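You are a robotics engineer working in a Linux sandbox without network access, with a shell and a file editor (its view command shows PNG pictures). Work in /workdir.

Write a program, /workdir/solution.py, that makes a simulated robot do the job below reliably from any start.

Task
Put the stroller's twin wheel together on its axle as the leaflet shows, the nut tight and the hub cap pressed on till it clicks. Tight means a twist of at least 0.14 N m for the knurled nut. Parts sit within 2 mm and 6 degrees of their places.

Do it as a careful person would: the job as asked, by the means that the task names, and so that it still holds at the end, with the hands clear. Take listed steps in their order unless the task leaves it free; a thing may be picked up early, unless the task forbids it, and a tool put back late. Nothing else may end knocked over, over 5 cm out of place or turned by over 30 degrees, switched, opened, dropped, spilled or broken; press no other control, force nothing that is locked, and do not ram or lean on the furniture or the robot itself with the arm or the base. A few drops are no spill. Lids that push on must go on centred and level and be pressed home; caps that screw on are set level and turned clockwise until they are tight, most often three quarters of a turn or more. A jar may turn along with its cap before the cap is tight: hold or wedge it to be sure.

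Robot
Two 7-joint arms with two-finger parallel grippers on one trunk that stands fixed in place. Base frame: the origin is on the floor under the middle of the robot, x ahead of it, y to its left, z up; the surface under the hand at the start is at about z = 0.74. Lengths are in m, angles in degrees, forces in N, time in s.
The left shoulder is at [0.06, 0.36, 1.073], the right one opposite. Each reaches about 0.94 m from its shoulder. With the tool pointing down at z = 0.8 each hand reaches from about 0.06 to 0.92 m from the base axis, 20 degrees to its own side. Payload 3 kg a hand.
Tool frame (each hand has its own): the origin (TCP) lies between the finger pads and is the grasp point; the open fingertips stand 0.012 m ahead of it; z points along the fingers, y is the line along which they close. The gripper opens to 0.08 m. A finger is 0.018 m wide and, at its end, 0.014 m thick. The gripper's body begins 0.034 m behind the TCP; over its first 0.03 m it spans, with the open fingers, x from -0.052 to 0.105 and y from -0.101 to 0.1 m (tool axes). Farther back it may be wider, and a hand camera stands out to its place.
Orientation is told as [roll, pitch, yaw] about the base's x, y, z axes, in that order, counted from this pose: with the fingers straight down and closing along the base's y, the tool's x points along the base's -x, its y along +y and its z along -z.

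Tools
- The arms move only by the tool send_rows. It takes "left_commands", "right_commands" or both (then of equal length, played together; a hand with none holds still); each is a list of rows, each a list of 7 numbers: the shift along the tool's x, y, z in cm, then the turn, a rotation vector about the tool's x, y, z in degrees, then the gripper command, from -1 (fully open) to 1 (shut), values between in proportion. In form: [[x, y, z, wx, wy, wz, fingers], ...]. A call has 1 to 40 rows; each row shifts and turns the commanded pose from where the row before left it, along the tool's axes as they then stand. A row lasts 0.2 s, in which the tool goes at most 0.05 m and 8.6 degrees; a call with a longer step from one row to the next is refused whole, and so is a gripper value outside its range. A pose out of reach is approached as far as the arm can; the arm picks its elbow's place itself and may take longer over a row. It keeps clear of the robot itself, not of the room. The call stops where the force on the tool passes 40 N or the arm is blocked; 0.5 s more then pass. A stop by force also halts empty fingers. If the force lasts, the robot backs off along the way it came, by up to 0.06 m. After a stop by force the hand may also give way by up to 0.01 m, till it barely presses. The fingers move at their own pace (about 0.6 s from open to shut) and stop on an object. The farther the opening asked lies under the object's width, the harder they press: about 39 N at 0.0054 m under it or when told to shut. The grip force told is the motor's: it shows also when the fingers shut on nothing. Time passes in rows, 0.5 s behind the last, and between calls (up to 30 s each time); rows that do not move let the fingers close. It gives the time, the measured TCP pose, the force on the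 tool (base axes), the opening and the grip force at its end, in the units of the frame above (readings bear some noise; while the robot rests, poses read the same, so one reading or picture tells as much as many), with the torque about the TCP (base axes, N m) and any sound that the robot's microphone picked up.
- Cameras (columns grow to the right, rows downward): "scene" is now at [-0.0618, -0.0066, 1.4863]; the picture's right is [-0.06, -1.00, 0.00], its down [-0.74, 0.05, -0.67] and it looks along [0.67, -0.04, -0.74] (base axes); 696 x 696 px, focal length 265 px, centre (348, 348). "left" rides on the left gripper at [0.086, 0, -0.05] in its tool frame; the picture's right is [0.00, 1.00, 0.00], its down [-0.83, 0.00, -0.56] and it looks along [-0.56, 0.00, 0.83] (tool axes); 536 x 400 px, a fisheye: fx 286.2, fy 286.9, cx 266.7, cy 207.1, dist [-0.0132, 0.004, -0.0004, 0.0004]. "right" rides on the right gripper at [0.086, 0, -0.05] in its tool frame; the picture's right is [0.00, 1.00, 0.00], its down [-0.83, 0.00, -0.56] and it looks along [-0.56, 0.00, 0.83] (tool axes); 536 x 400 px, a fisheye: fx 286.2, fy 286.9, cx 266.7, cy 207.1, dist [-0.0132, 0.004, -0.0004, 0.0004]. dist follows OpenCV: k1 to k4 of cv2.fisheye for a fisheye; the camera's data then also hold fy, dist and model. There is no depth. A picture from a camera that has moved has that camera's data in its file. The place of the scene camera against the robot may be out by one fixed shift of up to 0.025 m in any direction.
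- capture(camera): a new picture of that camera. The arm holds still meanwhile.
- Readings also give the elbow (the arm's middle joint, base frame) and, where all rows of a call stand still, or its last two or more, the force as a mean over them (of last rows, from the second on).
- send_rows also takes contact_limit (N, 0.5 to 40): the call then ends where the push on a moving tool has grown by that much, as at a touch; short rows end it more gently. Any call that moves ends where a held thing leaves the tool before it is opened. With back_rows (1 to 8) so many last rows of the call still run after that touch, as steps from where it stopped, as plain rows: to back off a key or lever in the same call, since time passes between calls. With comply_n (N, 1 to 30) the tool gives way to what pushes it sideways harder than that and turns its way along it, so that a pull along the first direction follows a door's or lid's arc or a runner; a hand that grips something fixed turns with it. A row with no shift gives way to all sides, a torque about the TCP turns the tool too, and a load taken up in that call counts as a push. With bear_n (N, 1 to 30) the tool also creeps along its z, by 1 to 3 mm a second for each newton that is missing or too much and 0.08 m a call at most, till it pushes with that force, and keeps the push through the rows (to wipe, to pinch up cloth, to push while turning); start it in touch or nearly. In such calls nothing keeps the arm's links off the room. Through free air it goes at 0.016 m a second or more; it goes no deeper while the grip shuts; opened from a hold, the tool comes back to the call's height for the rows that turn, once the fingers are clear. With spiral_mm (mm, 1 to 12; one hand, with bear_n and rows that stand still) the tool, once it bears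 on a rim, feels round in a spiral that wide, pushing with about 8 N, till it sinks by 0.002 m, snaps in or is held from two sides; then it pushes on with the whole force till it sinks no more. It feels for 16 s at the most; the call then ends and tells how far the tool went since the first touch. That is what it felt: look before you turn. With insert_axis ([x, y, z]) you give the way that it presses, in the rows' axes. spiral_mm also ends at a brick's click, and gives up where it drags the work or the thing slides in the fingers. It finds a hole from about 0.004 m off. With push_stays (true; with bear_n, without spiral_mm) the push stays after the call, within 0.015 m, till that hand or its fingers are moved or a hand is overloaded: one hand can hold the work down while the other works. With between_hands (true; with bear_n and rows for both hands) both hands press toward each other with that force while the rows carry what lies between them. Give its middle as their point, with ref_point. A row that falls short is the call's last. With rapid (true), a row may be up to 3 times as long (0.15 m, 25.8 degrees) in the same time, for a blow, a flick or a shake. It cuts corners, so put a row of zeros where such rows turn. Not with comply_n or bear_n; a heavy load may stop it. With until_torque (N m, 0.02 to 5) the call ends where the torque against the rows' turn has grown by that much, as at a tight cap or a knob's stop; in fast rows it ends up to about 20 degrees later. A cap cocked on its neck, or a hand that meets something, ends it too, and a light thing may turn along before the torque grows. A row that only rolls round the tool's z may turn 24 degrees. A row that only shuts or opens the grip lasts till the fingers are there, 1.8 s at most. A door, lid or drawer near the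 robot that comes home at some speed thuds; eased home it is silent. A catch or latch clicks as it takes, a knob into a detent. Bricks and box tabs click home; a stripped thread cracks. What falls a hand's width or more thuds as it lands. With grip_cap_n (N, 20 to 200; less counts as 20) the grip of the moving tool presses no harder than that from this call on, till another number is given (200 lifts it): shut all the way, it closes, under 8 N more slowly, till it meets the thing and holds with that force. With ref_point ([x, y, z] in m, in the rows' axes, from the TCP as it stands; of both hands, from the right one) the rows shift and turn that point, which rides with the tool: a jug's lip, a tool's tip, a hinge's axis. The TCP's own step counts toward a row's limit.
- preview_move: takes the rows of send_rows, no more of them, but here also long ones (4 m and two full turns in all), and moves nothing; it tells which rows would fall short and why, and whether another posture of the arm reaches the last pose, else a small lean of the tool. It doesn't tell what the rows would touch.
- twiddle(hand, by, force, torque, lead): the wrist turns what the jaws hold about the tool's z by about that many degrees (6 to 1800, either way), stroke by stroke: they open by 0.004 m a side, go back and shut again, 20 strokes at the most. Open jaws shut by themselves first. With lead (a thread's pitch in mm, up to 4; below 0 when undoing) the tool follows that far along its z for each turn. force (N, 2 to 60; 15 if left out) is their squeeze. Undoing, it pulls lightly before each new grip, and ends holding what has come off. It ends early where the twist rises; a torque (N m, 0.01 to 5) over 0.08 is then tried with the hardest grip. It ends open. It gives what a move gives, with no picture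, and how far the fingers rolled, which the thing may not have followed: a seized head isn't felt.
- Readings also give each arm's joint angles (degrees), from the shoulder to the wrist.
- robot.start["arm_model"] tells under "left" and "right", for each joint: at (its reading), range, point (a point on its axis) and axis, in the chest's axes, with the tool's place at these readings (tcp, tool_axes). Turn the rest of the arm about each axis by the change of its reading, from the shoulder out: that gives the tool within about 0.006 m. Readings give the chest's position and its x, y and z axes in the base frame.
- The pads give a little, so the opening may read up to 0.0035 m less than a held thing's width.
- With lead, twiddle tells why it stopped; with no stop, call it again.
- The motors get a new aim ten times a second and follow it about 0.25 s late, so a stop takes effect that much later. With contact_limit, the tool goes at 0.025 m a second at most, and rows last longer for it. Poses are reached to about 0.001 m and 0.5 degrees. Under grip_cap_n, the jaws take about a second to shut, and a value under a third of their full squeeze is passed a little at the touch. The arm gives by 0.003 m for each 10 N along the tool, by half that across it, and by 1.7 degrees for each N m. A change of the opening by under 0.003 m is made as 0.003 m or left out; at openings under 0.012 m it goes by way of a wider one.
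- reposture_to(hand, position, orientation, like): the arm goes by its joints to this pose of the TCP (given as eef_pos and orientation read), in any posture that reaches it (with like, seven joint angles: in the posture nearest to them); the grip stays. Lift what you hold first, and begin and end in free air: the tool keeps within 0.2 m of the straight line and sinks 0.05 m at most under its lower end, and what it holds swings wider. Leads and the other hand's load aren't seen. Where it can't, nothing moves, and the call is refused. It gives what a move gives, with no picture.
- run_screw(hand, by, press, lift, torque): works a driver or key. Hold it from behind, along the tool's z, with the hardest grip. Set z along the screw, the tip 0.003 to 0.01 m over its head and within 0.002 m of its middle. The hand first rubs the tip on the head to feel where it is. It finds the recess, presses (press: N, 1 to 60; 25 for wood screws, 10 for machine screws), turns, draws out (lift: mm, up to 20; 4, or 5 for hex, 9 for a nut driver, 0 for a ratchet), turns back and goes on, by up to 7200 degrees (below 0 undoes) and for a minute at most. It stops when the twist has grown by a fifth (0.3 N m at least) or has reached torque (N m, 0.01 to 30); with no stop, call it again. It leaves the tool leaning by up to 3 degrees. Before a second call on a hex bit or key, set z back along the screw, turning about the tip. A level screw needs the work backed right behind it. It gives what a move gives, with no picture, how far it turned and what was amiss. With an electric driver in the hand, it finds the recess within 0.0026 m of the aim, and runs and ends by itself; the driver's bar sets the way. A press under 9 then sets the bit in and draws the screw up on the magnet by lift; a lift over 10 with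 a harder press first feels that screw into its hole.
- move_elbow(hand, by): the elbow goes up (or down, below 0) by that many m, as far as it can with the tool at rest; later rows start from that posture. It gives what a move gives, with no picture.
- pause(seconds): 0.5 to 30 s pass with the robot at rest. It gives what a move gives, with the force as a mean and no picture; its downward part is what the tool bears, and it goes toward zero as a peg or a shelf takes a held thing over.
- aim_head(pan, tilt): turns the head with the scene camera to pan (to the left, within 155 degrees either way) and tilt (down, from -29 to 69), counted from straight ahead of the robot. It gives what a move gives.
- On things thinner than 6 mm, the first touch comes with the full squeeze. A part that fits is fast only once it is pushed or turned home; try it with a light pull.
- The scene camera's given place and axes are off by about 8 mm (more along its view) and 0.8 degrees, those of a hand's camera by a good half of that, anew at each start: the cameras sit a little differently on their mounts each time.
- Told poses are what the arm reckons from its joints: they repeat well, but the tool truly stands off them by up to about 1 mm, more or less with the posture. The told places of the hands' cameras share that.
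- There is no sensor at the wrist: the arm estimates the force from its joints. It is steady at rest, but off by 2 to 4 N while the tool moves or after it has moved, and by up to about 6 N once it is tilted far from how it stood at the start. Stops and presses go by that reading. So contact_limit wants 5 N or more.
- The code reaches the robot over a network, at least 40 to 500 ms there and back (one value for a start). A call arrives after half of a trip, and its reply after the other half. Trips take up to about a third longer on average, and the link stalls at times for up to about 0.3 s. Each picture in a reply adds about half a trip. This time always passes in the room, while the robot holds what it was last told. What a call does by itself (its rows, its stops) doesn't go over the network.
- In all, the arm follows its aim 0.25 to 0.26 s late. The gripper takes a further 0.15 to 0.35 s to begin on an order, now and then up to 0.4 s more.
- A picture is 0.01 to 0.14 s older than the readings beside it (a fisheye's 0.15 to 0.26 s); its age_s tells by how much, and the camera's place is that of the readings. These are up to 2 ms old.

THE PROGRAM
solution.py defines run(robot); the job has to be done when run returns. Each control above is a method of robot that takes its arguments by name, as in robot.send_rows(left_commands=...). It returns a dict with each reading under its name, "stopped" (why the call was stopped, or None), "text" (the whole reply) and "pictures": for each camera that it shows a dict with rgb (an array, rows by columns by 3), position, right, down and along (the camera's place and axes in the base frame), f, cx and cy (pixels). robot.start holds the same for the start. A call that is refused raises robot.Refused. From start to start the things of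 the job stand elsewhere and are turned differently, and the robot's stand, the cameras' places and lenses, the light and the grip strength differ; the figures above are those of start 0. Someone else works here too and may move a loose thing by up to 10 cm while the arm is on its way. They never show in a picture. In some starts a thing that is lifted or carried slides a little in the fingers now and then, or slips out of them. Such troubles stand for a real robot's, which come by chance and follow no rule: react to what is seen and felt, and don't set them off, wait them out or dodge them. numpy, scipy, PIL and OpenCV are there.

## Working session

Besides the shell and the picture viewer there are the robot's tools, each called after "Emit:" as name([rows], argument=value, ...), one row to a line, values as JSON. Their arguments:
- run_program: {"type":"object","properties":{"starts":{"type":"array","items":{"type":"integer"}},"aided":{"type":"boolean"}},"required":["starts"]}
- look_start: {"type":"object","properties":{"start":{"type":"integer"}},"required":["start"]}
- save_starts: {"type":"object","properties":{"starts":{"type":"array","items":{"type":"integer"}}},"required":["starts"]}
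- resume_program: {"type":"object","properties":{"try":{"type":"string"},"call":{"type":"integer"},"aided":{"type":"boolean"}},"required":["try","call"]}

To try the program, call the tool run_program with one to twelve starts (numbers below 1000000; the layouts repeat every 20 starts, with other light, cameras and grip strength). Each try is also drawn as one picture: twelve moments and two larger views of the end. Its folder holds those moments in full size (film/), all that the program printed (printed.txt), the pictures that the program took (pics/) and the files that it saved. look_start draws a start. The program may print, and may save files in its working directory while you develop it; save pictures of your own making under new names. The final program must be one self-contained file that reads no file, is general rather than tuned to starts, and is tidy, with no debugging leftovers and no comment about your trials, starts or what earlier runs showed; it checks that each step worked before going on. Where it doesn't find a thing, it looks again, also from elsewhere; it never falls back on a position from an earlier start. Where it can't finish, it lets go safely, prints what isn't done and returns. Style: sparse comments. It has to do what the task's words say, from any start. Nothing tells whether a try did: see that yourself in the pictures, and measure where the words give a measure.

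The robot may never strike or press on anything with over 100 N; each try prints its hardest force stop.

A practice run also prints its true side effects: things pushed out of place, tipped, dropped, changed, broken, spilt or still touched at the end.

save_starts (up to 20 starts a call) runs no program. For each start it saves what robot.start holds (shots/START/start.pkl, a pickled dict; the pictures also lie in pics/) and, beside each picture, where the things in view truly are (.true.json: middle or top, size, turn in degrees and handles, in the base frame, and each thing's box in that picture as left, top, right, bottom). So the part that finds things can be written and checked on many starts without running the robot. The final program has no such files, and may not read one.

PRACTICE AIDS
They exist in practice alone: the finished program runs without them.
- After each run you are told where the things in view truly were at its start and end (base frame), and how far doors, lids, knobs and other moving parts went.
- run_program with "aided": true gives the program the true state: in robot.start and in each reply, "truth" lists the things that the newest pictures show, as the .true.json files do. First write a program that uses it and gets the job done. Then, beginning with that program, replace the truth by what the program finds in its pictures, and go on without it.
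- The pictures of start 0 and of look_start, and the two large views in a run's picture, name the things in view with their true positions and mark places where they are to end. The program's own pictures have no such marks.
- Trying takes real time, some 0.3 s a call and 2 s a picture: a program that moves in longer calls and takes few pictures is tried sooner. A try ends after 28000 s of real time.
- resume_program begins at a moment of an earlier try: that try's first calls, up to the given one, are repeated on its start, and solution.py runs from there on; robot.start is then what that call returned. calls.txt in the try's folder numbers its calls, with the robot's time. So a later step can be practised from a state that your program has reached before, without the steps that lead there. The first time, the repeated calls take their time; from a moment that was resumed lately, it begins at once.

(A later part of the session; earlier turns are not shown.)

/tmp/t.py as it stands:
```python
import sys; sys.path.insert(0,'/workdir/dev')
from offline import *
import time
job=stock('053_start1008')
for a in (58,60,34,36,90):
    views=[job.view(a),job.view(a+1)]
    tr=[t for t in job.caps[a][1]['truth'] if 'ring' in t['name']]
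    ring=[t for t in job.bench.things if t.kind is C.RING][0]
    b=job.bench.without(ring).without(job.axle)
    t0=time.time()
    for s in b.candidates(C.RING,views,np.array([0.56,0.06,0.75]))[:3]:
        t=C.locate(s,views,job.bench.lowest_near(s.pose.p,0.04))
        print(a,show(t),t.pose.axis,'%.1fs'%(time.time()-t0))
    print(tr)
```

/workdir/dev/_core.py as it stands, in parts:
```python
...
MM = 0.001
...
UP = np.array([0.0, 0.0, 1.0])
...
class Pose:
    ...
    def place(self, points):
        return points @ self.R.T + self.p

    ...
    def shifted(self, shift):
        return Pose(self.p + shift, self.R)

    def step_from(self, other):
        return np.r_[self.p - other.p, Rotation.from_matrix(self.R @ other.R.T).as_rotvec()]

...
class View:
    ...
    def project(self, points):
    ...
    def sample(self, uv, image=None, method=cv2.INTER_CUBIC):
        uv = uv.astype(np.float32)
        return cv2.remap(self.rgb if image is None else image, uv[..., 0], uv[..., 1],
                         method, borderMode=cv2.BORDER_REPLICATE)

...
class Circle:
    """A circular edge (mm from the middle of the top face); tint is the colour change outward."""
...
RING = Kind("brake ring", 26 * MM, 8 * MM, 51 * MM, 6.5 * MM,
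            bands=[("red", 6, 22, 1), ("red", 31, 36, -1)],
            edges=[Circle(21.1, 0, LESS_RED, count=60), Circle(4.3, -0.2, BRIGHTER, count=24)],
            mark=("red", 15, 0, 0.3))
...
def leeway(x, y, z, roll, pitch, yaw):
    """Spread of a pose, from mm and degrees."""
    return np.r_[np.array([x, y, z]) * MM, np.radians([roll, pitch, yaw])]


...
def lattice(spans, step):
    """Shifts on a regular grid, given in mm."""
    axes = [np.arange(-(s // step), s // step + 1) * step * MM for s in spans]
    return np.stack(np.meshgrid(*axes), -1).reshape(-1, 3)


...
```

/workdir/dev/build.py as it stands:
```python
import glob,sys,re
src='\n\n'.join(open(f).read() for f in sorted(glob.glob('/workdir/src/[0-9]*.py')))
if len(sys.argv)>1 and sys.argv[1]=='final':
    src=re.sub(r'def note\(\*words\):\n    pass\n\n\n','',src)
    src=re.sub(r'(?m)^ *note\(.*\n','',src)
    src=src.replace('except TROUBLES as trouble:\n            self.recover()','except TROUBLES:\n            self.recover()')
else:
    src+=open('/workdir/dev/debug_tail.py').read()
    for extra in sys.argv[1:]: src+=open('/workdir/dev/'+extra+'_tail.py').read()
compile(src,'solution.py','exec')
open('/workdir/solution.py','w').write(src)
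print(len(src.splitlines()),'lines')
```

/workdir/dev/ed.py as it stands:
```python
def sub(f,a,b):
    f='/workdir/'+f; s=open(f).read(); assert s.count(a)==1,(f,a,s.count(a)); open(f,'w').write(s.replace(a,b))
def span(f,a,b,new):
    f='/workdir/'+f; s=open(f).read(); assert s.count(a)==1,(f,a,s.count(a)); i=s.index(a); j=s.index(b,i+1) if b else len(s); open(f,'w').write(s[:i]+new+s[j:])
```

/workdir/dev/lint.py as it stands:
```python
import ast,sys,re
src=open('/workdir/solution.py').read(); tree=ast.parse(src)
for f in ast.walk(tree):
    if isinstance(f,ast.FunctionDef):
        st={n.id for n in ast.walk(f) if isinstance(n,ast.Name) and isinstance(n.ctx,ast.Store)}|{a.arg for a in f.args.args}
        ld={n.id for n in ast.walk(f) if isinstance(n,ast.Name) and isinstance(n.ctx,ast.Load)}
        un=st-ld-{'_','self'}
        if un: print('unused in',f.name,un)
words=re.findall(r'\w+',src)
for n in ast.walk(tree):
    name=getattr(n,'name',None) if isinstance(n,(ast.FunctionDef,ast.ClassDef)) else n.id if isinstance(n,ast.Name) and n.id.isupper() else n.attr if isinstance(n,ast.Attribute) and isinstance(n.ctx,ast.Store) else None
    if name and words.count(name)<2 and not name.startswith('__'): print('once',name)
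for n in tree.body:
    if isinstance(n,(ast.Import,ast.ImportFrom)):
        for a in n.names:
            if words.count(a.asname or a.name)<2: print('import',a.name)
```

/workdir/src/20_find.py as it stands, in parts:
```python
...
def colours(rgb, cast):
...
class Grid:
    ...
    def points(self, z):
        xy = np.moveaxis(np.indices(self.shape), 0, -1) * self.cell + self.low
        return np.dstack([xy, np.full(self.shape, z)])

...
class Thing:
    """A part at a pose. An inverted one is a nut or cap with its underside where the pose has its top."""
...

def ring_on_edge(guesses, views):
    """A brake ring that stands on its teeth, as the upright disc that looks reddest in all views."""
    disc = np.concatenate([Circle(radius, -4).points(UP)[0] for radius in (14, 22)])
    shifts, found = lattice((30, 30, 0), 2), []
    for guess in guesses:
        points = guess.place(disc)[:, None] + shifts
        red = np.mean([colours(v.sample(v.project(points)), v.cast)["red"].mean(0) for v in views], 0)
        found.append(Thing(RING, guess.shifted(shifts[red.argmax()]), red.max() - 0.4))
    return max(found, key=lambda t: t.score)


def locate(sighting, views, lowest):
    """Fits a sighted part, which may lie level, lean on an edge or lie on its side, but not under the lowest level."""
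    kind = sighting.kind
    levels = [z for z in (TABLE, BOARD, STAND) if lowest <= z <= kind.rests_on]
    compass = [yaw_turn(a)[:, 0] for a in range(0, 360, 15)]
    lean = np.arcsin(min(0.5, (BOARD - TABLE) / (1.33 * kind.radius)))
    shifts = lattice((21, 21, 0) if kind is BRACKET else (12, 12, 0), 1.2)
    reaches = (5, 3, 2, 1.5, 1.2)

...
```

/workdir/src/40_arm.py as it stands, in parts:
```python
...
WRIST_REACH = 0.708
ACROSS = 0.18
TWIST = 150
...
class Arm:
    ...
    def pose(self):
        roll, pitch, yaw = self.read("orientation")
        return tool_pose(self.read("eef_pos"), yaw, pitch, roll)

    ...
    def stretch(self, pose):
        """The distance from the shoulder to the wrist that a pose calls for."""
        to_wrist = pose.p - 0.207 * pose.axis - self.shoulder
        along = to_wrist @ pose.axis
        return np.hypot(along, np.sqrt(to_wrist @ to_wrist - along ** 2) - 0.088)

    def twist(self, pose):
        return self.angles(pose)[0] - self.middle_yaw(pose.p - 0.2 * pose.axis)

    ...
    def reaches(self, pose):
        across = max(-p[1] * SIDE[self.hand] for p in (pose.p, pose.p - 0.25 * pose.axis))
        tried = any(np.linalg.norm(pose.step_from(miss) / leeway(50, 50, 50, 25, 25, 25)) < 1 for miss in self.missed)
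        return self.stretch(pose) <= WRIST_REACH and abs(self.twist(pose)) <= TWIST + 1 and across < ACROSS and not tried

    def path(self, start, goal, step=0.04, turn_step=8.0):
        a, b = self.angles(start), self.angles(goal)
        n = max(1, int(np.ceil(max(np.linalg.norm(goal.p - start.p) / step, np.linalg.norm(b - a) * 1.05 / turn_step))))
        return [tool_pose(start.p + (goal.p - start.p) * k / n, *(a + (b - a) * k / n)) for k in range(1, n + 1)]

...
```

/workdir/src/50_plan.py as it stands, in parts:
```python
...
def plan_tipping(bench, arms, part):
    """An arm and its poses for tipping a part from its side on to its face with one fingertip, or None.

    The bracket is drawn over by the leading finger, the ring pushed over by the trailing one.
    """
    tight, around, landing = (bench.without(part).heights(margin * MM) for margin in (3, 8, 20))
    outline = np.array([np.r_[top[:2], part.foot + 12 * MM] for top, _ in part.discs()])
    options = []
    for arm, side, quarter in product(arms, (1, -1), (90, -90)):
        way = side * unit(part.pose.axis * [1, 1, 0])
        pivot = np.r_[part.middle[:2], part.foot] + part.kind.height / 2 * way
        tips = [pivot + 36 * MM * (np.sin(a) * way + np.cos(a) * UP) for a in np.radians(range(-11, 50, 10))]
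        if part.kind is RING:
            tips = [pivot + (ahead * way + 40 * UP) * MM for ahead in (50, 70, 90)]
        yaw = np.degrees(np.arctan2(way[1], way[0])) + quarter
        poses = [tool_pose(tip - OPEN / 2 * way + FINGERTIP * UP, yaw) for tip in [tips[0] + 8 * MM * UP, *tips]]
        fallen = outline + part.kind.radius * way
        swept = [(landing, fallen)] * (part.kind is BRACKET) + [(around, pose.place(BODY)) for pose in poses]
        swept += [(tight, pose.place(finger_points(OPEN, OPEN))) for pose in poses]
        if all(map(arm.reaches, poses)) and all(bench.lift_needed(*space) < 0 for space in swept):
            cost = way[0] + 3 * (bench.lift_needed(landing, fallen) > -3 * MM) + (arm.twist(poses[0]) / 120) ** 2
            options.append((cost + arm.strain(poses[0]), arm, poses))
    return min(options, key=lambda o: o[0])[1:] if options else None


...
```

```bash
cd /workdir/dev; export OMP_NUM_THREADS=1; cat > /tmp/e.py <<'E'
import sys; sys.path.insert(0,'/workdir/dev')
from ed import *
span('src/20_find.py','def ring_on_edge','def locate(','''def ring_on_edge(guesses, views):
    """A brake ring that stands on its teeth, as the upright disc that is red with no red beside it."""
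    disc = np.concatenate([Circle(radius, -4).points(UP)[0] for radius in (14, 22)])
    beside, shifts, found = np.outer([14, -22], MM * UP), lattice((30, 30, 0), 2), []

    def redness(points):
        return np.mean([colours(v.sample(v.project(points[:, None] + shifts)), v.cast)["red"] for v in views], (0, 1))

    for guess in guesses:
        scores = redness(guess.place(disc)) - 0.3 * redness(guess.place(beside)) - 0.4
        found.append(Thing(RING, guess.shifted(shifts[scores.argmax()]), scores.max()))
    return max(found, key=lambda t: t.score)


''')
sub('src/40_arm.py','''        tried = any(np.linalg.norm(pose.step_from(miss) / leeway(50, 50, 50, 25, 25, 25)) < 1 for miss in self.missed)
        return self.stretch(pose) <= WRIST_REACH and abs(self.twist(pose)) <= TWIST + 1 and across < ACROSS and not tried
''','''        if any(np.linalg.norm(pose.step_from(miss) / leeway(50, 50, 50, 25, 25, 25)) < 1 for miss in self.missed):
            return False
        return self.stretch(pose) <= WRIST_REACH and abs(self.twist(pose)) <= TWIST + 1 and across < ACROSS
''')
E
python3 /tmp/e.py; cd ..; python3 dev/build.py; cd dev; python3 /tmp/t.py | grep -v name| cut -c1-400; cat recover_tail.py n803_tail.py; sed -n 1,60p debug_tail.py
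```

```text
2061 lines
58 brake ring [0.558 0.061 0.766] tilt 90 q0.60 [1. 0. 0.] 1.0s
60 brake ring [0.558 0.062 0.766] tilt 90 q0.59 [1. 0. 0.] 0.9s
34 brake ring [0.491 0.049 0.766] tilt 90 q0.44 [1. 0. 0.] 1.0s
36 brake ring [0.497 0.049 0.769] tilt 1 q0.62 [-0.006 -0.009  1.   ] 0.4s
90 brake ring [0.55  0.055 0.776] tilt 90 q0.59 [-0.966  0.259  0.   ] 1.0s


def _truth(kind, near):
    ts = [t for t in _S.get('now', []) if t['name'] == _NAMES[kind.name]]
    return min(ts, key=lambda t: apart(np.array(t['centre']), near)) if ts else None
def _tumble(self, part, rng):
    arm = self.pick_up(part).arm
    spot = self.bench.free_spots(part, arm.hand, 0)[0]
    if part.kind is BRACKET:
        yaw = arm.middle_yaw(spot) + rng.uniform(-20, 20); x = arm.hold.R[:, 0]
        pose = tool_pose(np.r_[spot[:2], 0.93], yaw, *(rng.uniform(45, 60) * np.abs(x[[1, 0]])))
    else:
        pose = tool_pose(np.r_[spot[:2], 0.93], -90 * SIDE[arm.hand] + rng.uniform(-20, 20), rng.uniform(60, 80))
    pose = pose.shifted([0, max(0, 0.1 - pose.p[1] * SIDE[arm.hand]) * SIDE[arm.hand] * 0, 0])
    self.travel(arm, pose)
    low = max(self.bench.lift_needed(self.bench.without(part).heights(0.01), arm.aim.place(BODY)) + 0.015, 0.83 - arm.aim.p[2])
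    arm.lower(arm.aim.shifted(low * UP), 5 * MM, 10)
    arm.unclasp(); arm.rest(8); arm.withdraw()
    part.lose(spot); note('TUMBLED', part.kind.name)
def _fetch(self, part):
    arm = self.fetch(part); arm.look()
    t = _truth(part.kind, arm.carried.middle); note('FETCHED', arm.carried)
    print('->', t and int(t['tilt']), end='; ')
    self.lay_down(arm)
def _collect(self):
    for arm in self.arms:
        arm.move(tool_pose([min(arm.aim.p[0], 0.46), arm.aim.p[1], 0.98]))
    self.take_stock(*SURVEYS[0]); self.stand_axle()
    rng = np.random.default_rng(int(abs(self.arms[0].mount_fix[0]) * 1e9))
    for kind, n in ((CAP, 2), (NUT, 2), (BEARING, 3), (SPACER, 1)):
        part = [t for t in self.bench.things if t.kind is kind][0]
        for _ in range(n):
            if self.attempt(_tumble, self, part, rng):
                self.views_of(part.pose.p); t = _truth(kind, part.pose.p)
                note('SAMPLE', kind.name, t); print(kind.name.split()[-1], t and int(t['tilt']), end=' ')
                if not t or 20 < t['tilt'] < (181 if kind is CAP else 160):
                    if not any(self.attempt(_fetch, self, part) for _ in range(3)): print('FAILED', end='; '); break
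                else: print(end='; ')
Job.work = _collect


def _go(self):
    for arm in self.arms:
        arm.rise(TRAVEL); arm.move(tool_pose([min(arm.aim.p[0], 0.46), arm.aim.p[1], 0.98]))
    views = self.survey(*SURVEYS[0])
    top = Pose(np.array([0.668, 0.035, 0.851]))
    for arm in self.arms:
        vs, side, centre = [], SIDE[arm.hand], top.p
        for twist, height, aside in ((100, 0.98, 0), (45, 0.99, 0.09), (45, 0.99, -0.09), (10, 0.97, 0), (-35, 0.99, 0), (-80, 0.97, 0)):
            yaw = arm.middle_yaw(centre) + twist * side
            vs.append(self.view_from(arm, np.r_[centre[:2], height] + aside * yaw_turn(yaw)[:, 1], yaw))
        fix, pose, share = calibrate(vs, top, arm.mount_fix, 0.825)
        fix, pose, share = calibrate(vs, pose, fix, 0.825)
        note('cal', fix / MM, pose.p, share)
        arm.mount_fix = fix
        for v in views[arm]: v.remount(fix)
    self.bench = bench = Bench(joined(views), Thing(AXLE, Pose(np.array([0.668, 0.035, 0.776]))))
    for kind, seat in STEPS[:9]:
        t = Thing(kind, top); bench.things.append(t); bench.add_to_axle(t, seat)
    for kind, name in ((NUT, 'knurled nut'), (CAP, 'hub cap')):
        c = [t['centre'] for _, _, r in _S['log'] for t in r.get('truth', []) if t['name'] == name and 'size' in t][-1]
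        bench.things.append(Thing(kind, Pose(np.array(c) + kind.height / 2 * UP)))
    for kind, seat in STEPS[9:]:
        note("==", kind.name)
        self.mount(kind, seat)
Job.work = _go
_S['limit'] = 420


# ======== practice logging (not part of the final program)
import pickle as _pickle, traceback as _tb, time as _time
_S = dict(log=[], truth={}, t=0.0, n=0, lines=[])
_NAMES = {'twin wheel': 'axle wheel', 'axle wheel': 'axle wheel', 'loose wheel': 'loose wheel', 'brake ring': 'brake ring', 'washer': 'nylon washer', 'bearing': 'ball bearing',
          'spacer sleeve': 'spacer sleeve', 'leg bracket': 'leg bracket', 'knurled nut': 'knurled nut', 'hub cap': 'hub cap'}
def Held(arm, kind, hold):
    return Thing(kind, arm.pose @ hold)
def _show(x):
    if not isinstance(x, Thing):
        return str(x)
    c = x.middle if not x.kind.handle else x.pose.place(31 * MM * UP)
    s = '[%s %.3f,%.3f,%.4f t%.0f q%.2f' % (x.kind.name.split()[-1][:5], *c, x.pose.tilt, x.score)
    ts = [t for t in _S.get('now', []) if t['name'] == _NAMES[x.kind.name]]
    if ts:
        t = min(ts, key=lambda t: np.linalg.norm(t['centre'] - c))
        s += ' err %.1f,%.1f,%.1f T%d' % (*((c - t['centre']) / MM), t['tilt'])
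        if x.kind is NUT: s += ' axleyaw %s' % [t['yaw'] for t in _S['now'] if t['name'] == 'axle wheel']
    return s + ']'
def note(*w):
    np.set_printoptions(suppress=True, linewidth=200, precision=2)
    _S['lines'].append('%4.0f #%d p%d ' % (_S['t'], _S['n'], _S.get('pics', 0) - 1) + ' '.join(map(_show, w)))
class _Tap:
    def __init__(s, robot):
        s._r = robot; s.start = robot.start; s.Refused = robot.Refused
        _S['log'].append(('start', {}, robot.start))
    def __getattr__(s, name):
        f = getattr(s._r, name)
        def call(**k):
            if _S['n'] > _S.get('limit', 1600): raise TimeoutError('call limit')
            r = f(**k); _S['n'] += 1
            _S['t'] = r.get('time_s', _S['t'])
            if name == 'capture':
                _S['pics'] = _S.get('pics', 0) + 1
                if 'truth' in r: _S['now'] = [t for t in r['truth'] if 'size' in t]
            _S['log'].append((name, k, r))
            odd = [key for key in r if 'leant' in key or 'slip' in key or ('reach' in key and name == 'send_rows')]
            st = r.get('stopped')
            if odd or (st and 'as much as was asked' not in st and 'until_torque' not in k and 'spiral_mm' not in k): note('!!', (st or '')[:170], odd)
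            if r.get('heard'): note('HEARD', r['heard'])
            return r
        return call
_run = run
def run(robot):
    t0 = _time.process_time()
    try:
        _run(_Tap(robot))
    except Exception:
        note('CRASH', _tb.format_exc()[-900:]); print(_tb.format_exc()[-600:])
    finally:
        open('log.txt', 'w').write('\n'.join(_S['lines']) + '\n')
        _pickle.dump(_S['log'], open('tap.pkl', 'wb'))
        print('cpu %.0f s; flags:' % (_time.process_time() - t0), ' | '.join(l[5:90].replace("SETBACK the","") for l in _S["lines"] if "left the tool" not in l and any(k in l for k in ("SETBACK", "!!", "COAX", "NOT ENT")))[:_S.get("flagw", 400)], 'spirals', sum('SPIRAL' in l for l in _S['lines']))
```

```bash
cd /workdir/dev; export OMP_NUM_THREADS=1; sed -i 's/- 0.3 \* redness(guess.place(beside))/- 0.35 * redness(guess.place(beside))/' ../src/20_find.py; sed -i 's/(ahead \* way + 40 \* UP)/(ahead * way + 33 * UP)/' ../src/50_plan.py; printf "\n_S['limit'] = 230\n" > short_tail.py; sed -e 's/0.668, 0.035, 0.851/0.409, 0.054, 0.841/; s/0.825/0.815/g; s/0.668, 0.035, 0.776/0.409, 0.054, 0.766/' n803_tail.py > n1004_tail.py; cd ..; python3 dev/build.py short; sed -n 275,283p runs/053_start1008/calls.txt | cut -c1-150;  sed -n 993,1001p runs/053_start1004/calls.txt | cut -c1-150
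```

```text
2063 lines
275 376.8 s send_rows
276 377.9 s send_rows
277 378.0 s capture
278 379.4 s send_rows
279 380.4 s send_rows
280 380.6 s capture
281 382.9 s send_rows
282 384.9 s send_rows
283 386.0 s send_rows
993 1472.0 s capture
994 1474.6 s send_rows
995 1475.7 s send_rows
996 1475.9 s capture
997 1477.4 s send_rows
998 1478.5 s send_rows
999 1478.7 s capture
1000 1481.9 s send_rows
1001 1483.4 s send_rows
```

Emit:
resume_program(try="053_start1008", call=280, aided=true)

```text
start 1008: the program ran to its end; ended at 728 s after 231 calls; force stops 0; side effects: none; picture: runs/054_start1008/film.png
truly, at the start (base frame, m): axle wheel middle [0.576, 0.07, 0.804], turned 138.0 degrees; brake ring middle [0.546, -0.105, 0.744], turned 91.0 degrees; nylon washer middle [0.673, 0.21, 0.759], turned -90.0 degrees; ball bearing middle [0.743, 0.245, 0.761], turned -90.0 degrees; spacer sleeve middle [0.721, 0.191, 0.761], turned -102.0 degrees; ball bearing middle [0.743, 0.305, 0.761], turned -90.0 degrees; nylon washer middle [0.673, 0.265, 0.759], turned -90.0 degrees; loose wheel middle [0.807, -0.179, 0.763], turned 89.0 degrees; nylon washer middle [0.673, 0.32, 0.759], turned -90.0 degrees; leg bracket middle [0.854, 0.155, 0.766], turned 85.0 degrees; knurled nut middle [0.697, -0.113, 0.756], turned 59.0 degrees; hub cap middle [0.619, -0.378, 0.765], turned 66.0 degrees; blue work board middle [0.758, -0.015, 0.749], turned -90.0 degrees; twin wheel leaflet middle [1.027, -0.112, 0.873], turned -89.0 degrees
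truly, at the end (base frame, m): axle wheel middle [0.444, -0.086, 0.797], turned 137.0 degrees; brake ring middle [0.444, -0.086, 0.77], turned 109.0 degrees; nylon washer middle [0.444, -0.086, 0.775], turned -134.0 degrees; ball bearing middle [0.444, -0.086, 0.78], turned -135.0 degrees; spacer sleeve middle [0.721, 0.191, 0.761], turned -102.0 degrees; ball bearing middle [0.743, 0.305, 0.761], turned -90.0 degrees; loose wheel middle [0.807, -0.179, 0.763], turned 89.0 degrees; leg bracket middle [0.854, 0.155, 0.766], turned 85.0 degrees; knurled nut middle [0.697, -0.113, 0.756], turned 59.0 degrees; hub cap middle [0.619, -0.378, 0.765], turned 66.0 degrees; blue work board middle [0.758, -0.015, 0.749], turned -90.0 degrees
   ~~~~~~~~~^^^
  File "solution.py", line 1129, in rest
    return self.send(np.zeros((rows, 6)), **options)
           ~~~~~~~~~^^^^^^^^^^^^^^^^^^^^^^^^^^^^^^^^
  File "solution.py", line 1095, in send
    stopped = self.call(self.robot.send_rows, **{f"{self.hand}_commands": rows[first:first + 40]}, **options)
  File "solution.py", line 1076, in call
    reply = control(**arguments)
  File "solution.py", line 2038, in call
    if _S['n'] > _S.get('limit', 1600): raise TimeoutError('call limit')
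                                        ^^^^^^^^^^^^^^^^^^^^^^^^^^^^^^^^
TimeoutError: call limit

cpu 20 s; flags:  spirals 0
```

```bash
cd /workdir; grep -E "TIP|inspect|grip" runs/054_start1008/log.txt | head -6 | cut -c1-170; python3 dev/build.py n1004
```

```text
 499 #85 p21 inspect [ring 0.559,0.064,0.7660 t90 q0.59 err 1.0,0.8,0.0 T90]
 499 #85 p21 TIP ('right', array([90.,  0.,  0.])) [ring 0.559,0.064,0.7660 t90 q0.44 err 1.0,0.8,0.0 T90]
 543 #108 p23 inspect [ring 0.538,0.062,0.7440 t0 q0.64 err 0.3,-1.1,-0.0 T0]
 543 #108 p23 grip left [-80.   0.   0.] open 0.069 firm 1 gr 0 cost 0.0 [ring 0.538,0.062,0.7440 t0 q0.44 err 0.3,-1.1,-0.0 T0]
 607 #153 p31 inspect [washe 0.673,0.208,0.7595 t0 q0.96 err 0.4,-1.5,0.5 T0]
 607 #153 p31 grip left [-50. -12.   0.] open 0.038 firm 1 gr 0 cost 1.2 [washe 0.673,0.208,0.7595 t0 q0.79 err 0.4,-1.5,0.5 T0]
2089 lines
```

Emit:
resume_program(try="053_start1004", call=999, aided=true)

```text
start 1004: the program ran to its end; ended at 2136 s after 372 calls; force stops 0; side effects: sw wheel was dropped, not set down; sw nut was dropped, not set down; sw bracket was dropped, not set down; picture: runs/055_start1004/film.png
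truly, at the start (base frame, m): axle wheel middle [0.618, -0.065, 0.807], turned -90.0 degrees; brake ring middle [0.621, 0.081, 0.754], turned -56.0 degrees; nylon washer middle [0.573, 0.16, 0.759], turned -90.0 degrees; ball bearing middle [0.643, 0.195, 0.761], turned -90.0 degrees; spacer sleeve middle [0.756, 0.191, 0.761], turned 159.0 degrees; ball bearing middle [0.643, 0.255, 0.761], turned -90.0 degrees; nylon washer middle [0.573, 0.215, 0.759], turned -90.0 degrees; loose wheel middle [0.693, -0.265, 0.763], turned -70.0 degrees; nylon washer middle [0.573, 0.27, 0.759], turned -90.0 degrees; leg bracket middle [0.779, 0.041, 0.766], turned -103.0 degrees; knurled nut middle [0.515, -0.097, 0.756], turned -42.0 degrees; hub cap middle [0.531, -0.42, 0.765], turned -70.0 degrees; blue work board middle [0.658, -0.065, 0.749], turned -90.0 degrees; twin wheel leaflet middle [0.947, -0.069, 0.873], turned -92.0 degrees
truly, at the end (base frame, m): axle wheel middle [0.412, 0.063, 0.797], turned -113.0 degrees; brake ring middle [0.412, 0.063, 0.77], turned -103.0 degrees; loose wheel middle [0.412, 0.063, 0.828], turned 5.0 degrees; nylon washer middle [0.412, 0.063, 0.843], turned -87.0 degrees; leg bracket middle [0.413, 0.065, 0.795], turned -115.0 degrees; knurled nut middle [0.412, 0.063, 0.852], turned 89.0 degrees; hub cap middle [0.412, 0.063, 0.849], turned -15.0 degrees; blue work board middle [0.658, -0.065, 0.749], turned -90.0 degrees
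The twin wheel is assembled, with the nut tight and the cap clicked on.
cpu 15 s; flags:  spirals 0
```

```bash
cd /workdir; python3 dev/build.py final; python3 dev/lint.py; awk 'length>120' solution.py; grep -n "note" solution.py; cp solution.py dev/final_056.py; rm -rf src_056; cp -r src src_056
```

```text
1970 lines
```

Emit:
run_program(starts=[820,823,825,827,828,831,832,834,836,837,838,839])

```text
start 820: the program ran to its end; ended at 1622 s after 1067 calls; force stops 0; side effects: none; picture: runs/056_start820/film.png
truly, at the start (base frame, m): axle wheel middle [0.618, -0.015, 0.807], turned -90.0 degrees; brake ring middle [0.481, 0.009, 0.744], turned 44.0 degrees; nylon washer middle [0.573, 0.21, 0.759], turned -90.0 degrees; ball bearing middle [0.643, 0.245, 0.761], turned -90.0 degrees; spacer sleeve middle [0.775, 0.257, 0.761], turned -20.0 degrees; ball bearing middle [0.643, 0.305, 0.761], turned -90.0 degrees; nylon washer middle [0.573, 0.265, 0.759], turned -90.0 degrees; loose wheel middle [0.693, -0.215, 0.763], turned -70.0 degrees; nylon washer middle [0.573, 0.32, 0.759], turned -90.0 degrees; leg bracket middle [0.763, 0.017, 0.766], turned -104.0 degrees; knurled nut middle [0.558, 0.091, 0.756], turned 163.0 degrees; hub cap middle [0.561, -0.407, 0.765], turned -38.0 degrees; blue work board middle [0.658, -0.015, 0.749], turned -90.0 degrees
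truly, at the end (base frame, m): axle wheel middle [0.438, -0.087, 0.797], turned -89.0 degrees; brake ring middle [0.439, -0.087, 0.77], turned -39.0 degrees; loose wheel middle [0.439, -0.087, 0.828], turned -40.0 degrees; leg bracket middle [0.439, -0.086, 0.795], turned -93.0 degrees; knurled nut middle [0.438, -0.087, 0.852], turned -112.0 degrees; hub cap middle [0.439, -0.087, 0.849], turned 13.0 degrees
truly, parts that move: shoe proofer bottle trigger turns from 0 (shut) to 20 (open) degrees: -0 at the start, -0 to -0 on the way, -0 at the end
The twin wheel is assembled, with the nut tight and the cap clicked on.

start 823: the program ran to its end; ended at 1465 s after 918 calls; force stops 0; side effects: none; picture: runs/056_start823/film.png
truly, at the start (base frame, m): axle wheel middle [0.668, 0.035, 0.807], turned -90.0 degrees; brake ring middle [0.585, 0.17, 0.754], turned -171.0 degrees; nylon washer middle [0.623, 0.26, 0.759], turned -90.0 degrees; ball bearing middle [0.693, 0.295, 0.761], turned -90.0 degrees; spacer sleeve middle [0.874, 0.258, 0.746], turned -91.0 degrees; ball bearing middle [0.693, 0.355, 0.761], turned -90.0 degrees; nylon washer middle [0.623, 0.315, 0.759], turned -90.0 degrees; loose wheel middle [0.767, -0.177, 0.763], turned -122.0 degrees; nylon washer middle [0.623, 0.37, 0.759], turned -90.0 degrees; leg bracket middle [0.821, 0.135, 0.766], turned 108.0 degrees; knurled nut middle [0.552, -0.035, 0.753], turned 58.0 degrees; hub cap middle [0.706, -0.323, 0.765], turned 47.0 degrees; blue work board middle [0.708, 0.035, 0.749], turned -90.0 degrees
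truly, at the end (base frame, m): axle wheel middle [0.671, 0.039, 0.807], turned -100.0 degrees; brake ring middle [0.671, 0.038, 0.78], turned 146.0 degrees; loose wheel middle [0.671, 0.039, 0.838], turned -99.0 degrees; nylon washer middle [0.671, 0.039, 0.853], turned -164.0 degrees; leg bracket middle [0.673, 0.04, 0.805], turned -143.0 degrees; knurled nut middle [0.671, 0.039, 0.862], turned -174.0 degrees; hub cap middle [0.671, 0.039, 0.859], turned 90.0 degrees
truly, parts that move: shoe proofer bottle trigger turns from 0 (shut) to 20 (open) degrees: -0 at the start, -0 to -0 on the way, -0 at the end
The twin wheel is assembled, with the nut tight and the cap clicked on.

start 825: the program ran to its end; ended at 1326 s after 861 calls; force stops 1, the hardest at 40 N; side effects: none; picture: runs/056_start825/film.png
truly, at the start (base frame, m): axle wheel middle [0.604, -0.003, 0.807], turned 89.0 degrees; brake ring middle [0.434, 0.047, 0.744], turned -163.0 degrees; nylon washer middle [0.573, 0.21, 0.759], turned -90.0 degrees; ball bearing middle [0.643, 0.245, 0.761], turned -90.0 degrees; spacer sleeve middle [0.598, 0.166, 0.761], turned -71.0 degrees; ball bearing middle [0.643, 0.305, 0.761], turned -90.0 degrees; nylon washer middle [0.573, 0.265, 0.759], turned -90.0 degrees; loose wheel middle [0.667, -0.205, 0.763], turned 30.0 degrees; nylon washer middle [0.573, 0.32, 0.759], turned -90.0 degrees; leg bracket middle [0.766, 0.194, 0.766], turned 86.0 degrees; knurled nut middle [0.514, -0.13, 0.756], turned 51.0 degrees; hub cap middle [0.489, -0.317, 0.76], turned -166.0 degrees; blue work board middle [0.658, -0.015, 0.749], turned -90.0 degrees; twin wheel leaflet middle [0.944, -0.038, 0.873], turned -92.0 degrees
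truly, at the end (base frame, m): axle wheel middle [0.602, 0.005, 0.807], turned 62.0 degrees; brake ring middle [0.602, 0.006, 0.78], turned -172.0 degrees; loose wheel middle [0.602, 0.005, 0.838], turned 23.0 degrees; nylon washer middle [0.602, 0.005, 0.853], turned -163.0 degrees; leg bracket middle [0.604, 0.006, 0.805], turned -156.0 degrees; knurled nut middle [0.602, 0.005, 0.862], turned 168.0 degrees; hub cap middle [0.602, 0.005, 0.859], turned -79.0 degrees
The twin wheel is assembled, with the nut tight and the cap clicked on.

start 827: the program ran to its end; ended at 1356 s after 849 calls; force stops 0; side effects: none; picture: runs/056_start827/film.png
truly, at the start (base frame, m): axle wheel middle [0.6, -0.04, 0.807], turned -87.0 degrees; brake ring middle [0.689, 0.077, 0.754], turned -84.0 degrees; nylon washer middle [0.623, 0.16, 0.759], turned -90.0 degrees; ball bearing middle [0.693, 0.195, 0.761], turned -90.0 degrees; spacer sleeve middle [0.757, 0.193, 0.761], turned 20.0 degrees; ball bearing middle [0.693, 0.255, 0.761], turned -90.0 degrees; nylon washer middle [0.623, 0.215, 0.759], turned -90.0 degrees; loose wheel middle [0.791, -0.229, 0.763], turned 84.0 degrees; nylon washer middle [0.623, 0.27, 0.759], turned -90.0 degrees; leg bracket middle [0.829, 0.069, 0.766], turned -107.0 degrees; knurled nut middle [0.489, -0.099, 0.746], turned 118.0 degrees; hub cap middle [0.683, -0.373, 0.765], turned 93.0 degrees; blue work board middle [0.708, -0.065, 0.749], turned -90.0 degrees
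truly, at the end (base frame, m): axle wheel middle [0.602, -0.038, 0.807], turned -89.0 degrees; brake ring middle [0.602, -0.038, 0.78], turned -107.0 degrees; loose wheel middle [0.602, -0.038, 0.838], turned 114.0 degrees; nylon washer middle [0.602, -0.038, 0.853], turned -66.0 degrees; leg bracket middle [0.602, -0.037, 0.805], turned -97.0 degrees; knurled nut middle [0.602, -0.038, 0.862], turned -77.0 degrees; hub cap middle [0.602, -0.038, 0.859], turned 143.0 degrees; blue work board middle [0.709, -0.065, 0.749], turned -90.0 degrees
The twin wheel is assembled, with the nut tight and the cap clicked on.

start 828: the program ran to its end; ended at 1387 s after 894 calls; force stops 1, the hardest at 40 N; side effects: none; picture: runs/056_start828/film.png
truly, at the start (base frame, m): axle wheel middle [0.576, 0.07, 0.804], turned 138.0 degrees; brake ring middle [0.546, -0.105, 0.744], turned 91.0 degrees; nylon washer middle [0.673, 0.21, 0.759], turned -90.0 degrees; ball bearing middle [0.743, 0.245, 0.761], turned -90.0 degrees; spacer sleeve middle [0.721, 0.191, 0.761], turned -102.0 degrees; ball bearing middle [0.743, 0.305, 0.761], turned -90.0 degrees; nylon washer middle [0.673, 0.265, 0.759], turned -90.0 degrees; loose wheel middle [0.807, -0.179, 0.763], turned 89.0 degrees; nylon washer middle [0.673, 0.32, 0.759], turned -90.0 degrees; leg bracket middle [0.854, 0.155, 0.766], turned 85.0 degrees; knurled nut middle [0.697, -0.113, 0.756], turned 59.0 degrees; hub cap middle [0.619, -0.378, 0.765], turned 66.0 degrees
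truly, at the end (base frame, m): axle wheel middle [0.479, 0.084, 0.797], turned 120.0 degrees; brake ring middle [0.479, 0.084, 0.77], turned 95.0 degrees; loose wheel middle [0.479, 0.084, 0.828], turned 98.0 degrees; nylon washer middle [0.479, 0.084, 0.843], turned -150.0 degrees; leg bracket middle [0.478, 0.085, 0.795], turned -69.0 degrees; knurled nut middle [0.479, 0.084, 0.852], turned -160.0 degrees; hub cap middle [0.479, 0.084, 0.849], turned 117.0 degrees
The twin wheel is assembled, with the nut tight and the cap clicked on.

start 831: the program ran to its end; ended at 4206 s after 3215 calls; force stops 0; side effects: none; picture: runs/056_start831/film.png
truly, at the start (base frame, m): axle wheel middle [0.668, -0.065, 0.807], turned -90.0 degrees; brake ring middle [0.574, 0.067, 0.754], turned 75.0 degrees; nylon washer middle [0.623, 0.16, 0.759], turned -90.0 degrees; ball bearing middle [0.693, 0.195, 0.761], turned -90.0 degrees; spacer sleeve middle [0.835, 0.196, 0.761], turned -113.0 degrees; ball bearing middle [0.693, 0.255, 0.761], turned -90.0 degrees; nylon washer middle [0.623, 0.215, 0.759], turned -90.0 degrees; loose wheel middle [0.77, -0.257, 0.763], turned -116.0 degrees; nylon washer middle [0.623, 0.27, 0.759], turned -90.0 degrees; leg bracket middle [0.81, 0.02, 0.766], turned 80.0 degrees; knurled nut middle [0.513, -0.081, 0.746], turned 68.0 degrees; hub cap middle [0.592, -0.379, 0.765], turned 150.0 degrees; blue work board middle [0.708, -0.065, 0.749], turned -90.0 degrees; twin wheel leaflet middle [0.992, -0.083, 0.873], turned -91.0 degrees
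truly, at the end (base frame, m): axle wheel middle [0.657, -0.01, 0.807], turned -77.0 degrees; brake ring middle [0.657, -0.01, 0.78], turned 68.0 degrees; loose wheel middle [0.657, -0.01, 0.838], turned -64.0 degrees; nylon washer middle [0.657, -0.01, 0.853], turned -111.0 degrees; leg bracket middle [0.656, -0.009, 0.805], turned -34.0 degrees; knurled nut middle [0.302, 0.148, 0.753], turned -41.0 degrees; hub cap middle [0.592, -0.379, 0.765], turned 150.0 degrees; blue work board middle [0.708, -0.065, 0.749], turned -90.0 degrees
Not finished: the knurled nut could not be put in its place. Still to go on: knurled nut, hub cap.

start 832: the program ran to its end; ended at 1222 s after 785 calls; force stops 0; side effects: none; picture: runs/056_start832/film.png
truly, at the start (base frame, m): axle wheel middle [0.668, -0.065, 0.807], turned -90.0 degrees; brake ring middle [0.486, -0.084, 0.744], turned 110.0 degrees; nylon washer middle [0.623, 0.16, 0.759], turned -90.0 degrees; ball bearing middle [0.693, 0.195, 0.761], turned -90.0 degrees; spacer sleeve middle [0.699, 0.069, 0.761], turned -13.0 degrees; ball bearing middle [0.693, 0.255, 0.761], turned -90.0 degrees; nylon washer middle [0.623, 0.215, 0.759], turned -90.0 degrees; loose wheel middle [0.718, -0.245, 0.763], turned 7.0 degrees; nylon washer middle [0.623, 0.27, 0.759], turned -90.0 degrees; leg bracket middle [0.778, 0.082, 0.766], turned -82.0 degrees; knurled nut middle [0.521, -0.009, 0.746], turned -32.0 degrees; hub cap middle [0.563, -0.388, 0.765], turned 22.0 degrees; blue work board middle [0.708, -0.065, 0.749], turned -90.0 degrees
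truly, at the end (base frame, m): axle wheel middle [0.662, -0.061, 0.807], turned -84.0 degrees; brake ring middle [0.662, -0.061, 0.78], turned 129.0 degrees; loose wheel middle [0.662, -0.061, 0.838], turned 16.0 degrees; leg bracket middle [0.662, -0.06, 0.805], turned -97.0 degrees; knurled nut middle [0.662, -0.061, 0.862], turned 81.0 degrees; hub cap middle [0.662, -0.061, 0.859], turned 77.0 degrees; blue work board middle [0.709, -0.065, 0.749], turned -90.0 degrees
The twin wheel is assembled, with the nut tight and the cap clicked on.

start 834: the program ran to its end; ended at 1618 s after 874 calls; force stops 0; side effects: none; picture: runs/056_start834/film.png
truly, at the start (base frame, m): axle wheel middle [0.668, -0.069, 0.807], turned -89.0 degrees; brake ring middle [0.543, 0.052, 0.751], turned -71.0 degrees; nylon washer middle [0.62, 0.156, 0.759], turned -89.0 degrees; ball bearing middle [0.689, 0.191, 0.761], turned -89.0 degrees; spacer sleeve middle [0.775, 0.277, 0.761], turned 136.0 degrees; ball bearing middle [0.689, 0.251, 0.761], turned -89.0 degrees; nylon washer middle [0.619, 0.211, 0.759], turned -89.0 degrees; loose wheel middle [0.804, -0.271, 0.763], turned 91.0 degrees; nylon washer middle [0.618, 0.266, 0.759], turned -89.0 degrees; leg bracket middle [0.81, 0.033, 0.766], turned -76.0 degrees; knurled nut middle [0.551, -0.094, 0.752], turned -87.0 degrees; hub cap middle [0.677, -0.449, 0.765], turned -109.0 degrees; blue work board middle [0.708, -0.068, 0.749], turned -89.0 degrees
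truly, at the end (base frame, m): axle wheel middle [0.667, -0.068, 0.807], turned -83.0 degrees; brake ring middle [0.667, -0.068, 0.78], turned -170.0 degrees; loose wheel middle [0.668, -0.068, 0.838], turned 155.0 degrees; nylon washer middle [0.668, -0.068, 0.853], turned -126.0 degrees; leg bracket middle [0.668, -0.067, 0.805], turned -110.0 degrees; knurled nut middle [0.667, -0.068, 0.862], turned 80.0 degrees; hub cap middle [0.668, -0.068, 0.859], turned -58.0 degrees; blue work board middle [0.709, -0.068, 0.749], turned -89.0 degrees
truly, parts that move: shoe proofer bottle trigger turns from 0 (shut) to 20 (open) degrees: -0 at the start, -0 to -0 on the way, -0 at the end
The twin wheel is assembled, with the nut tight and the cap clicked on.

start 836: the program ran to its end; ended at 2369 s after 1417 calls; force stops 0; side effects: none; picture: runs/056_start836/film.png
truly, at the start (base frame, m): axle wheel middle [0.489, -0.058, 0.805], turned -65.0 degrees; brake ring middle [0.564, 0.094, 0.754], turned -70.0 degrees; nylon washer middle [0.573, 0.16, 0.759], turned -90.0 degrees; ball bearing middle [0.643, 0.195, 0.761], turned -90.0 degrees; spacer sleeve middle [0.735, 0.327, 0.761], turned -73.0 degrees; ball bearing middle [0.643, 0.255, 0.761], turned -90.0 degrees; nylon washer middle [0.573, 0.215, 0.759], turned -90.0 degrees; loose wheel middle [0.682, -0.278, 0.763], turned -178.0 degrees; nylon washer middle [0.573, 0.27, 0.759], turned -90.0 degrees; leg bracket middle [0.781, -0.068, 0.766], turned 78.0 degrees; knurled nut middle [0.625, -0.049, 0.756], turned -16.0 degrees; hub cap middle [0.581, -0.434, 0.765], turned -73.0 degrees; blue work board middle [0.658, -0.065, 0.749], turned -90.0 degrees; orange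 toddler top middle [0.929, 0.318, 0.764], its own corners (two of the hem, then the upper outer ends) [[0.942, 0.415, 0.745], [1.017, 0.232, 0.743], [0.953, 0.275, 0.748], [0.874, 0.313, 0.743]], the middle of its top edge [0.995, 0.342, 0.741], 20% lying open; twin wheel leaflet middle [0.93, -0.03, 0.873], turned -90.0 degrees
truly, at the end (base frame, m): axle wheel middle [0.701, 0.033, 0.807], turned -64.0 degrees; brake ring middle [0.702, 0.033, 0.78], turned -4.0 degrees; loose wheel middle [0.701, 0.034, 0.838], turned -7.0 degrees; nylon washer middle [0.701, 0.034, 0.853], turned -3.0 degrees; leg bracket middle [0.701, 0.035, 0.805], turned -83.0 degrees; knurled nut middle [0.701, 0.033, 0.862], turned 91.0 degrees; hub cap middle [0.701, 0.034, 0.859], turned -21.0 degrees; blue work board middle [0.66, -0.064, 0.749], turned -90.0 degrees
The twin wheel is assembled, with the nut tight and the cap clicked on.

start 837: the program ran to its end; ended at 1222 s after 831 calls; force stops 0; side effects: none; picture: runs/056_start837/film.png
truly, at the start (base frame, m): axle wheel middle [0.668, -0.065, 0.807], turned -90.0 degrees; brake ring middle [0.667, 0.092, 0.754], turned -18.0 degrees; nylon washer middle [0.623, 0.16, 0.759], turned -90.0 degrees; ball bearing middle [0.693, 0.195, 0.761], turned -90.0 degrees; spacer sleeve middle [0.833, 0.168, 0.761], turned -16.0 degrees; ball bearing middle [0.693, 0.255, 0.761], turned -90.0 degrees; nylon washer middle [0.623, 0.215, 0.759], turned -90.0 degrees; loose wheel middle [0.743, -0.265, 0.763], turned -70.0 degrees; nylon washer middle [0.623, 0.27, 0.759], turned -90.0 degrees; leg bracket middle [0.778, 0.081, 0.766], turned -82.0 degrees; knurled nut middle [0.504, -0.061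, 0.746], turned 58.0 degrees; hub cap middle [0.587, -0.35, 0.765], turned -144.0 degrees; blue work board middle [0.708, -0.065, 0.749], turned -90.0 degrees
truly, at the end (base frame, m): axle wheel middle [0.669, -0.064, 0.807], turned -89.0 degrees; brake ring middle [0.669, -0.064, 0.78], turned -38.0 degrees; loose wheel middle [0.669, -0.064, 0.838], turned -47.0 degrees; nylon washer middle [0.669, -0.064, 0.853], turned -58.0 degrees; leg bracket middle [0.669, -0.062, 0.805], turned -102.0 degrees; knurled nut middle [0.669, -0.064, 0.862], turned -82.0 degrees; hub cap middle [0.669, -0.064, 0.859], turned -103.0 degrees; blue work board middle [0.709, -0.064, 0.749], turned -90.0 degrees
The twin wheel is assembled, with the nut tight and the cap clicked on.

start 838: the program ran to its end; ended at 1618 s after 869 calls; force stops 0; side effects: none; picture: runs/056_start838/film.png
truly, at the start (base frame, m): axle wheel middle [0.523, -0.019, 0.803], turned -22.0 degrees; brake ring middle [0.695, 0.084, 0.754], turned -141.0 degrees; nylon washer middle [0.62, 0.163, 0.759], turned -89.0 degrees; ball bearing middle [0.69, 0.199, 0.761], turned -89.0 degrees; spacer sleeve middle [0.795, 0.289, 0.761], turned 45.0 degrees; ball bearing middle [0.688, 0.259, 0.761], turned -89.0 degrees; nylon washer middle [0.619, 0.218, 0.759], turned -89.0 degrees; loose wheel middle [0.776, -0.189, 0.763], turned -167.0 degrees; nylon washer middle [0.618, 0.273, 0.759], turned -89.0 degrees; leg bracket middle [0.83, 0.04, 0.766], turned 79.0 degrees; knurled nut middle [0.609, -0.178, 0.756], turned -146.0 degrees; hub cap middle [0.605, -0.383, 0.765], turned 42.0 degrees; blue work board middle [0.709, -0.061, 0.749], turned -89.0 degrees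; twin wheel leaflet middle [0.996, -0.1, 0.873], turned -91.0 degrees
truly, at the end (base frame, m): axle wheel middle [0.461, -0.045, 0.797], turned -35.0 degrees; brake ring middle [0.461, -0.045, 0.77], turned -174.0 degrees; loose wheel middle [0.461, -0.045, 0.828], turned -149.0 degrees; nylon washer middle [0.461, -0.045, 0.843], turned 171.0 degrees; leg bracket middle [0.463, -0.044, 0.795], turned -152.0 degrees; knurled nut middle [0.461, -0.045, 0.852], turned -46.0 degrees; hub cap middle [0.461, -0.045, 0.849], turned 95.0 degrees; blue work board middle [0.709, -0.061, 0.749], turned -89.0 degrees
The twin wheel is assembled, with the nut tight and the cap clicked on.

start 839: the program ran to its end; ended at 1308 s after 835 calls; force stops 0; side effects: none; picture: runs/056_start839/film.png
truly, at the start (base frame, m): axle wheel middle [0.619, -0.069, 0.807], turned -89.0 degrees; brake ring middle [0.532, 0.052, 0.754], turned -88.0 degrees; nylon washer middle [0.572, 0.155, 0.759], turned -89.0 degrees; ball bearing middle [0.642, 0.191, 0.761], turned -89.0 degrees; spacer sleeve middle [0.574, 0.108, 0.761], turned 127.0 degrees; ball bearing middle [0.641, 0.251, 0.761], turned -89.0 degrees; nylon washer middle [0.571, 0.21, 0.759], turned -89.0 degrees; loose wheel middle [0.724, -0.265, 0.763], turned -162.0 degrees; nylon washer middle [0.571, 0.265, 0.759], turned -89.0 degrees; leg bracket middle [0.769, 0.06, 0.766], turned -110.0 degrees; knurled nut middle [0.502, -0.16, 0.752], turned 93.0 degrees; hub cap middle [0.498, -0.373, 0.761], turned -88.0 degrees; blue work board middle [0.659, -0.069, 0.749], turned -89.0 degrees
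truly, at the end (base frame, m): axle wheel middle [0.626, -0.071, 0.807], turned -96.0 degrees; brake ring middle [0.626, -0.071, 0.78], turned -106.0 degrees; loose wheel middle [0.626, -0.071, 0.838], turned -130.0 degrees; leg bracket middle [0.627, -0.069, 0.805], turned -113.0 degrees; knurled nut middle [0.626, -0.071, 0.862], turned -124.0 degrees; hub cap middle [0.626, -0.071, 0.859], turned 17.0 degrees; blue work board middle [0.66, -0.07, 0.749], turned -89.0 degrees
The twin wheel is assembled, with the nut tight and the cap clicked on.
```

View /workdir/runs/056_start831/film.png

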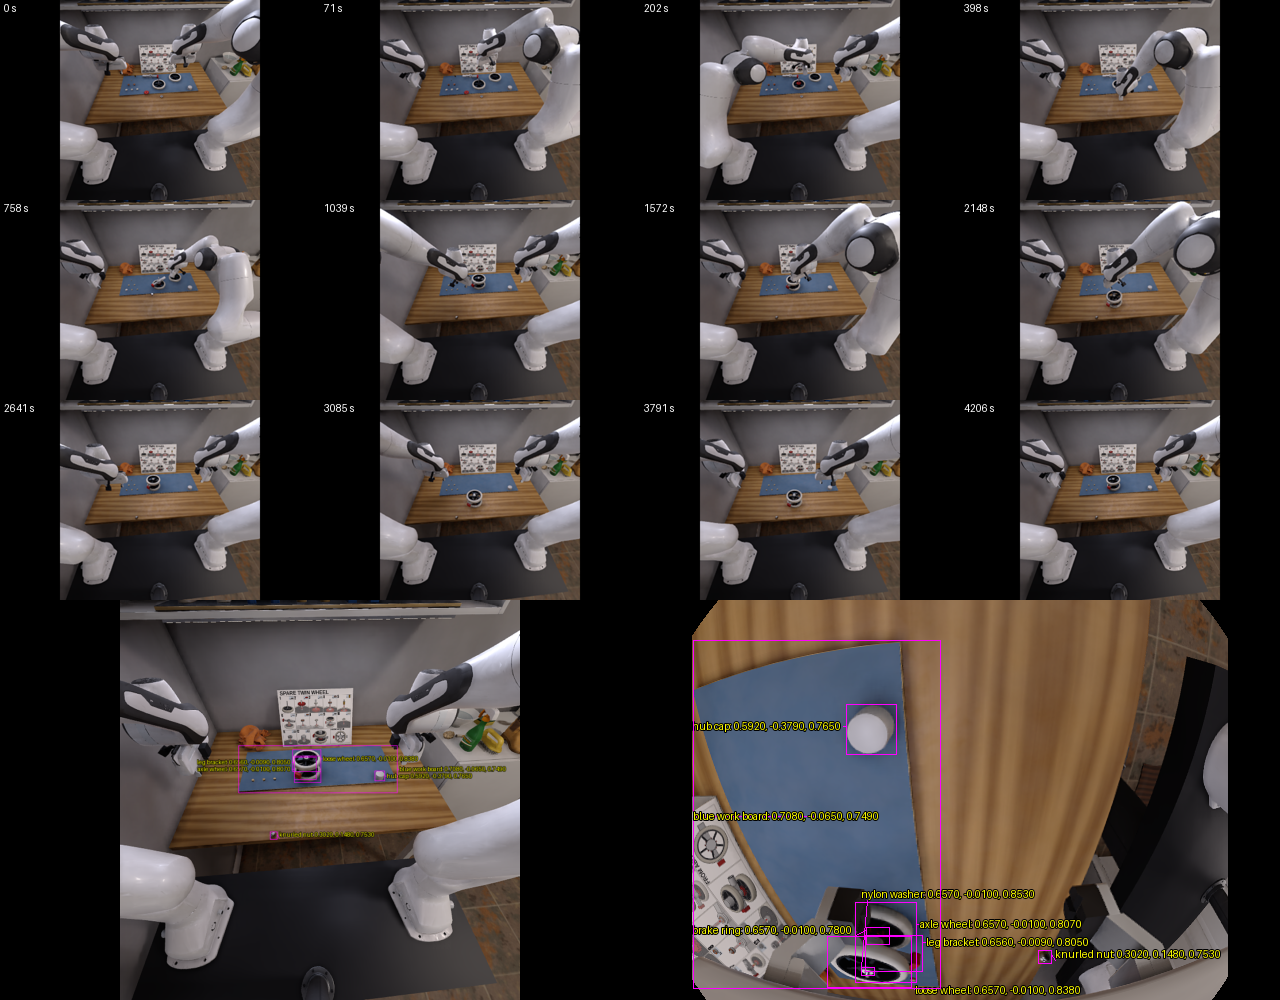

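```bash
cd /workdir; ls runs/056_start831/pics | wc -l; awk '{print $4}' runs/056_start831/calls.txt | sort | uniq -c; cat dev/pics.py; ls runs/056_start831/pics | sed -n '1,8p'; cat runs/056_start831/pics/$(ls runs/056_start831/pics | sed -n 201p) | head -c 700
```

```text
1510
    752 capture
    133 reposture_to
   2330 send_rows
import sys,glob,cv2,numpy as np
from data import sheet,label
run,a,b,step,cols,size=sys.argv[1],*map(int,sys.argv[2:7])
f=sorted(glob.glob(f'/workdir/runs/{run}/pics/*.png'),key=lambda x:int(x.split('/')[-1].split('_')[0]))
f=[x for x in f if a<=int(x.split('/')[-1].split('_')[0])<=b][::step]
ims=[label(cv2.resize(cv2.imread(x),(size,size*400//536),interpolation=cv2.INTER_AREA),x.split('/')[-1][:-4]) for x in f]
print(len(ims)); sheet(ims,cols,'/tmp/a.png')
000_left.json
000_left.png
000_right.json
000_right.png
000_scene.json
000_scene.png
008_right.json
008_right.png
{"position": [0.6004, 0.0053, 0.9712], "right": [-0.5093, 0.8605, -0.0003], "down": [0.7099, 0.4204, 0.5651], "along": [0.4864, 0.2876, -0.825], "f": 286.2, "cx": 266.7, "cy": 207.1, "fy": 286.9, "dist": [-0.0132, 0.004, -0.0004, 0.0004], "model": "fisheye", "age_s": 0.191}
```

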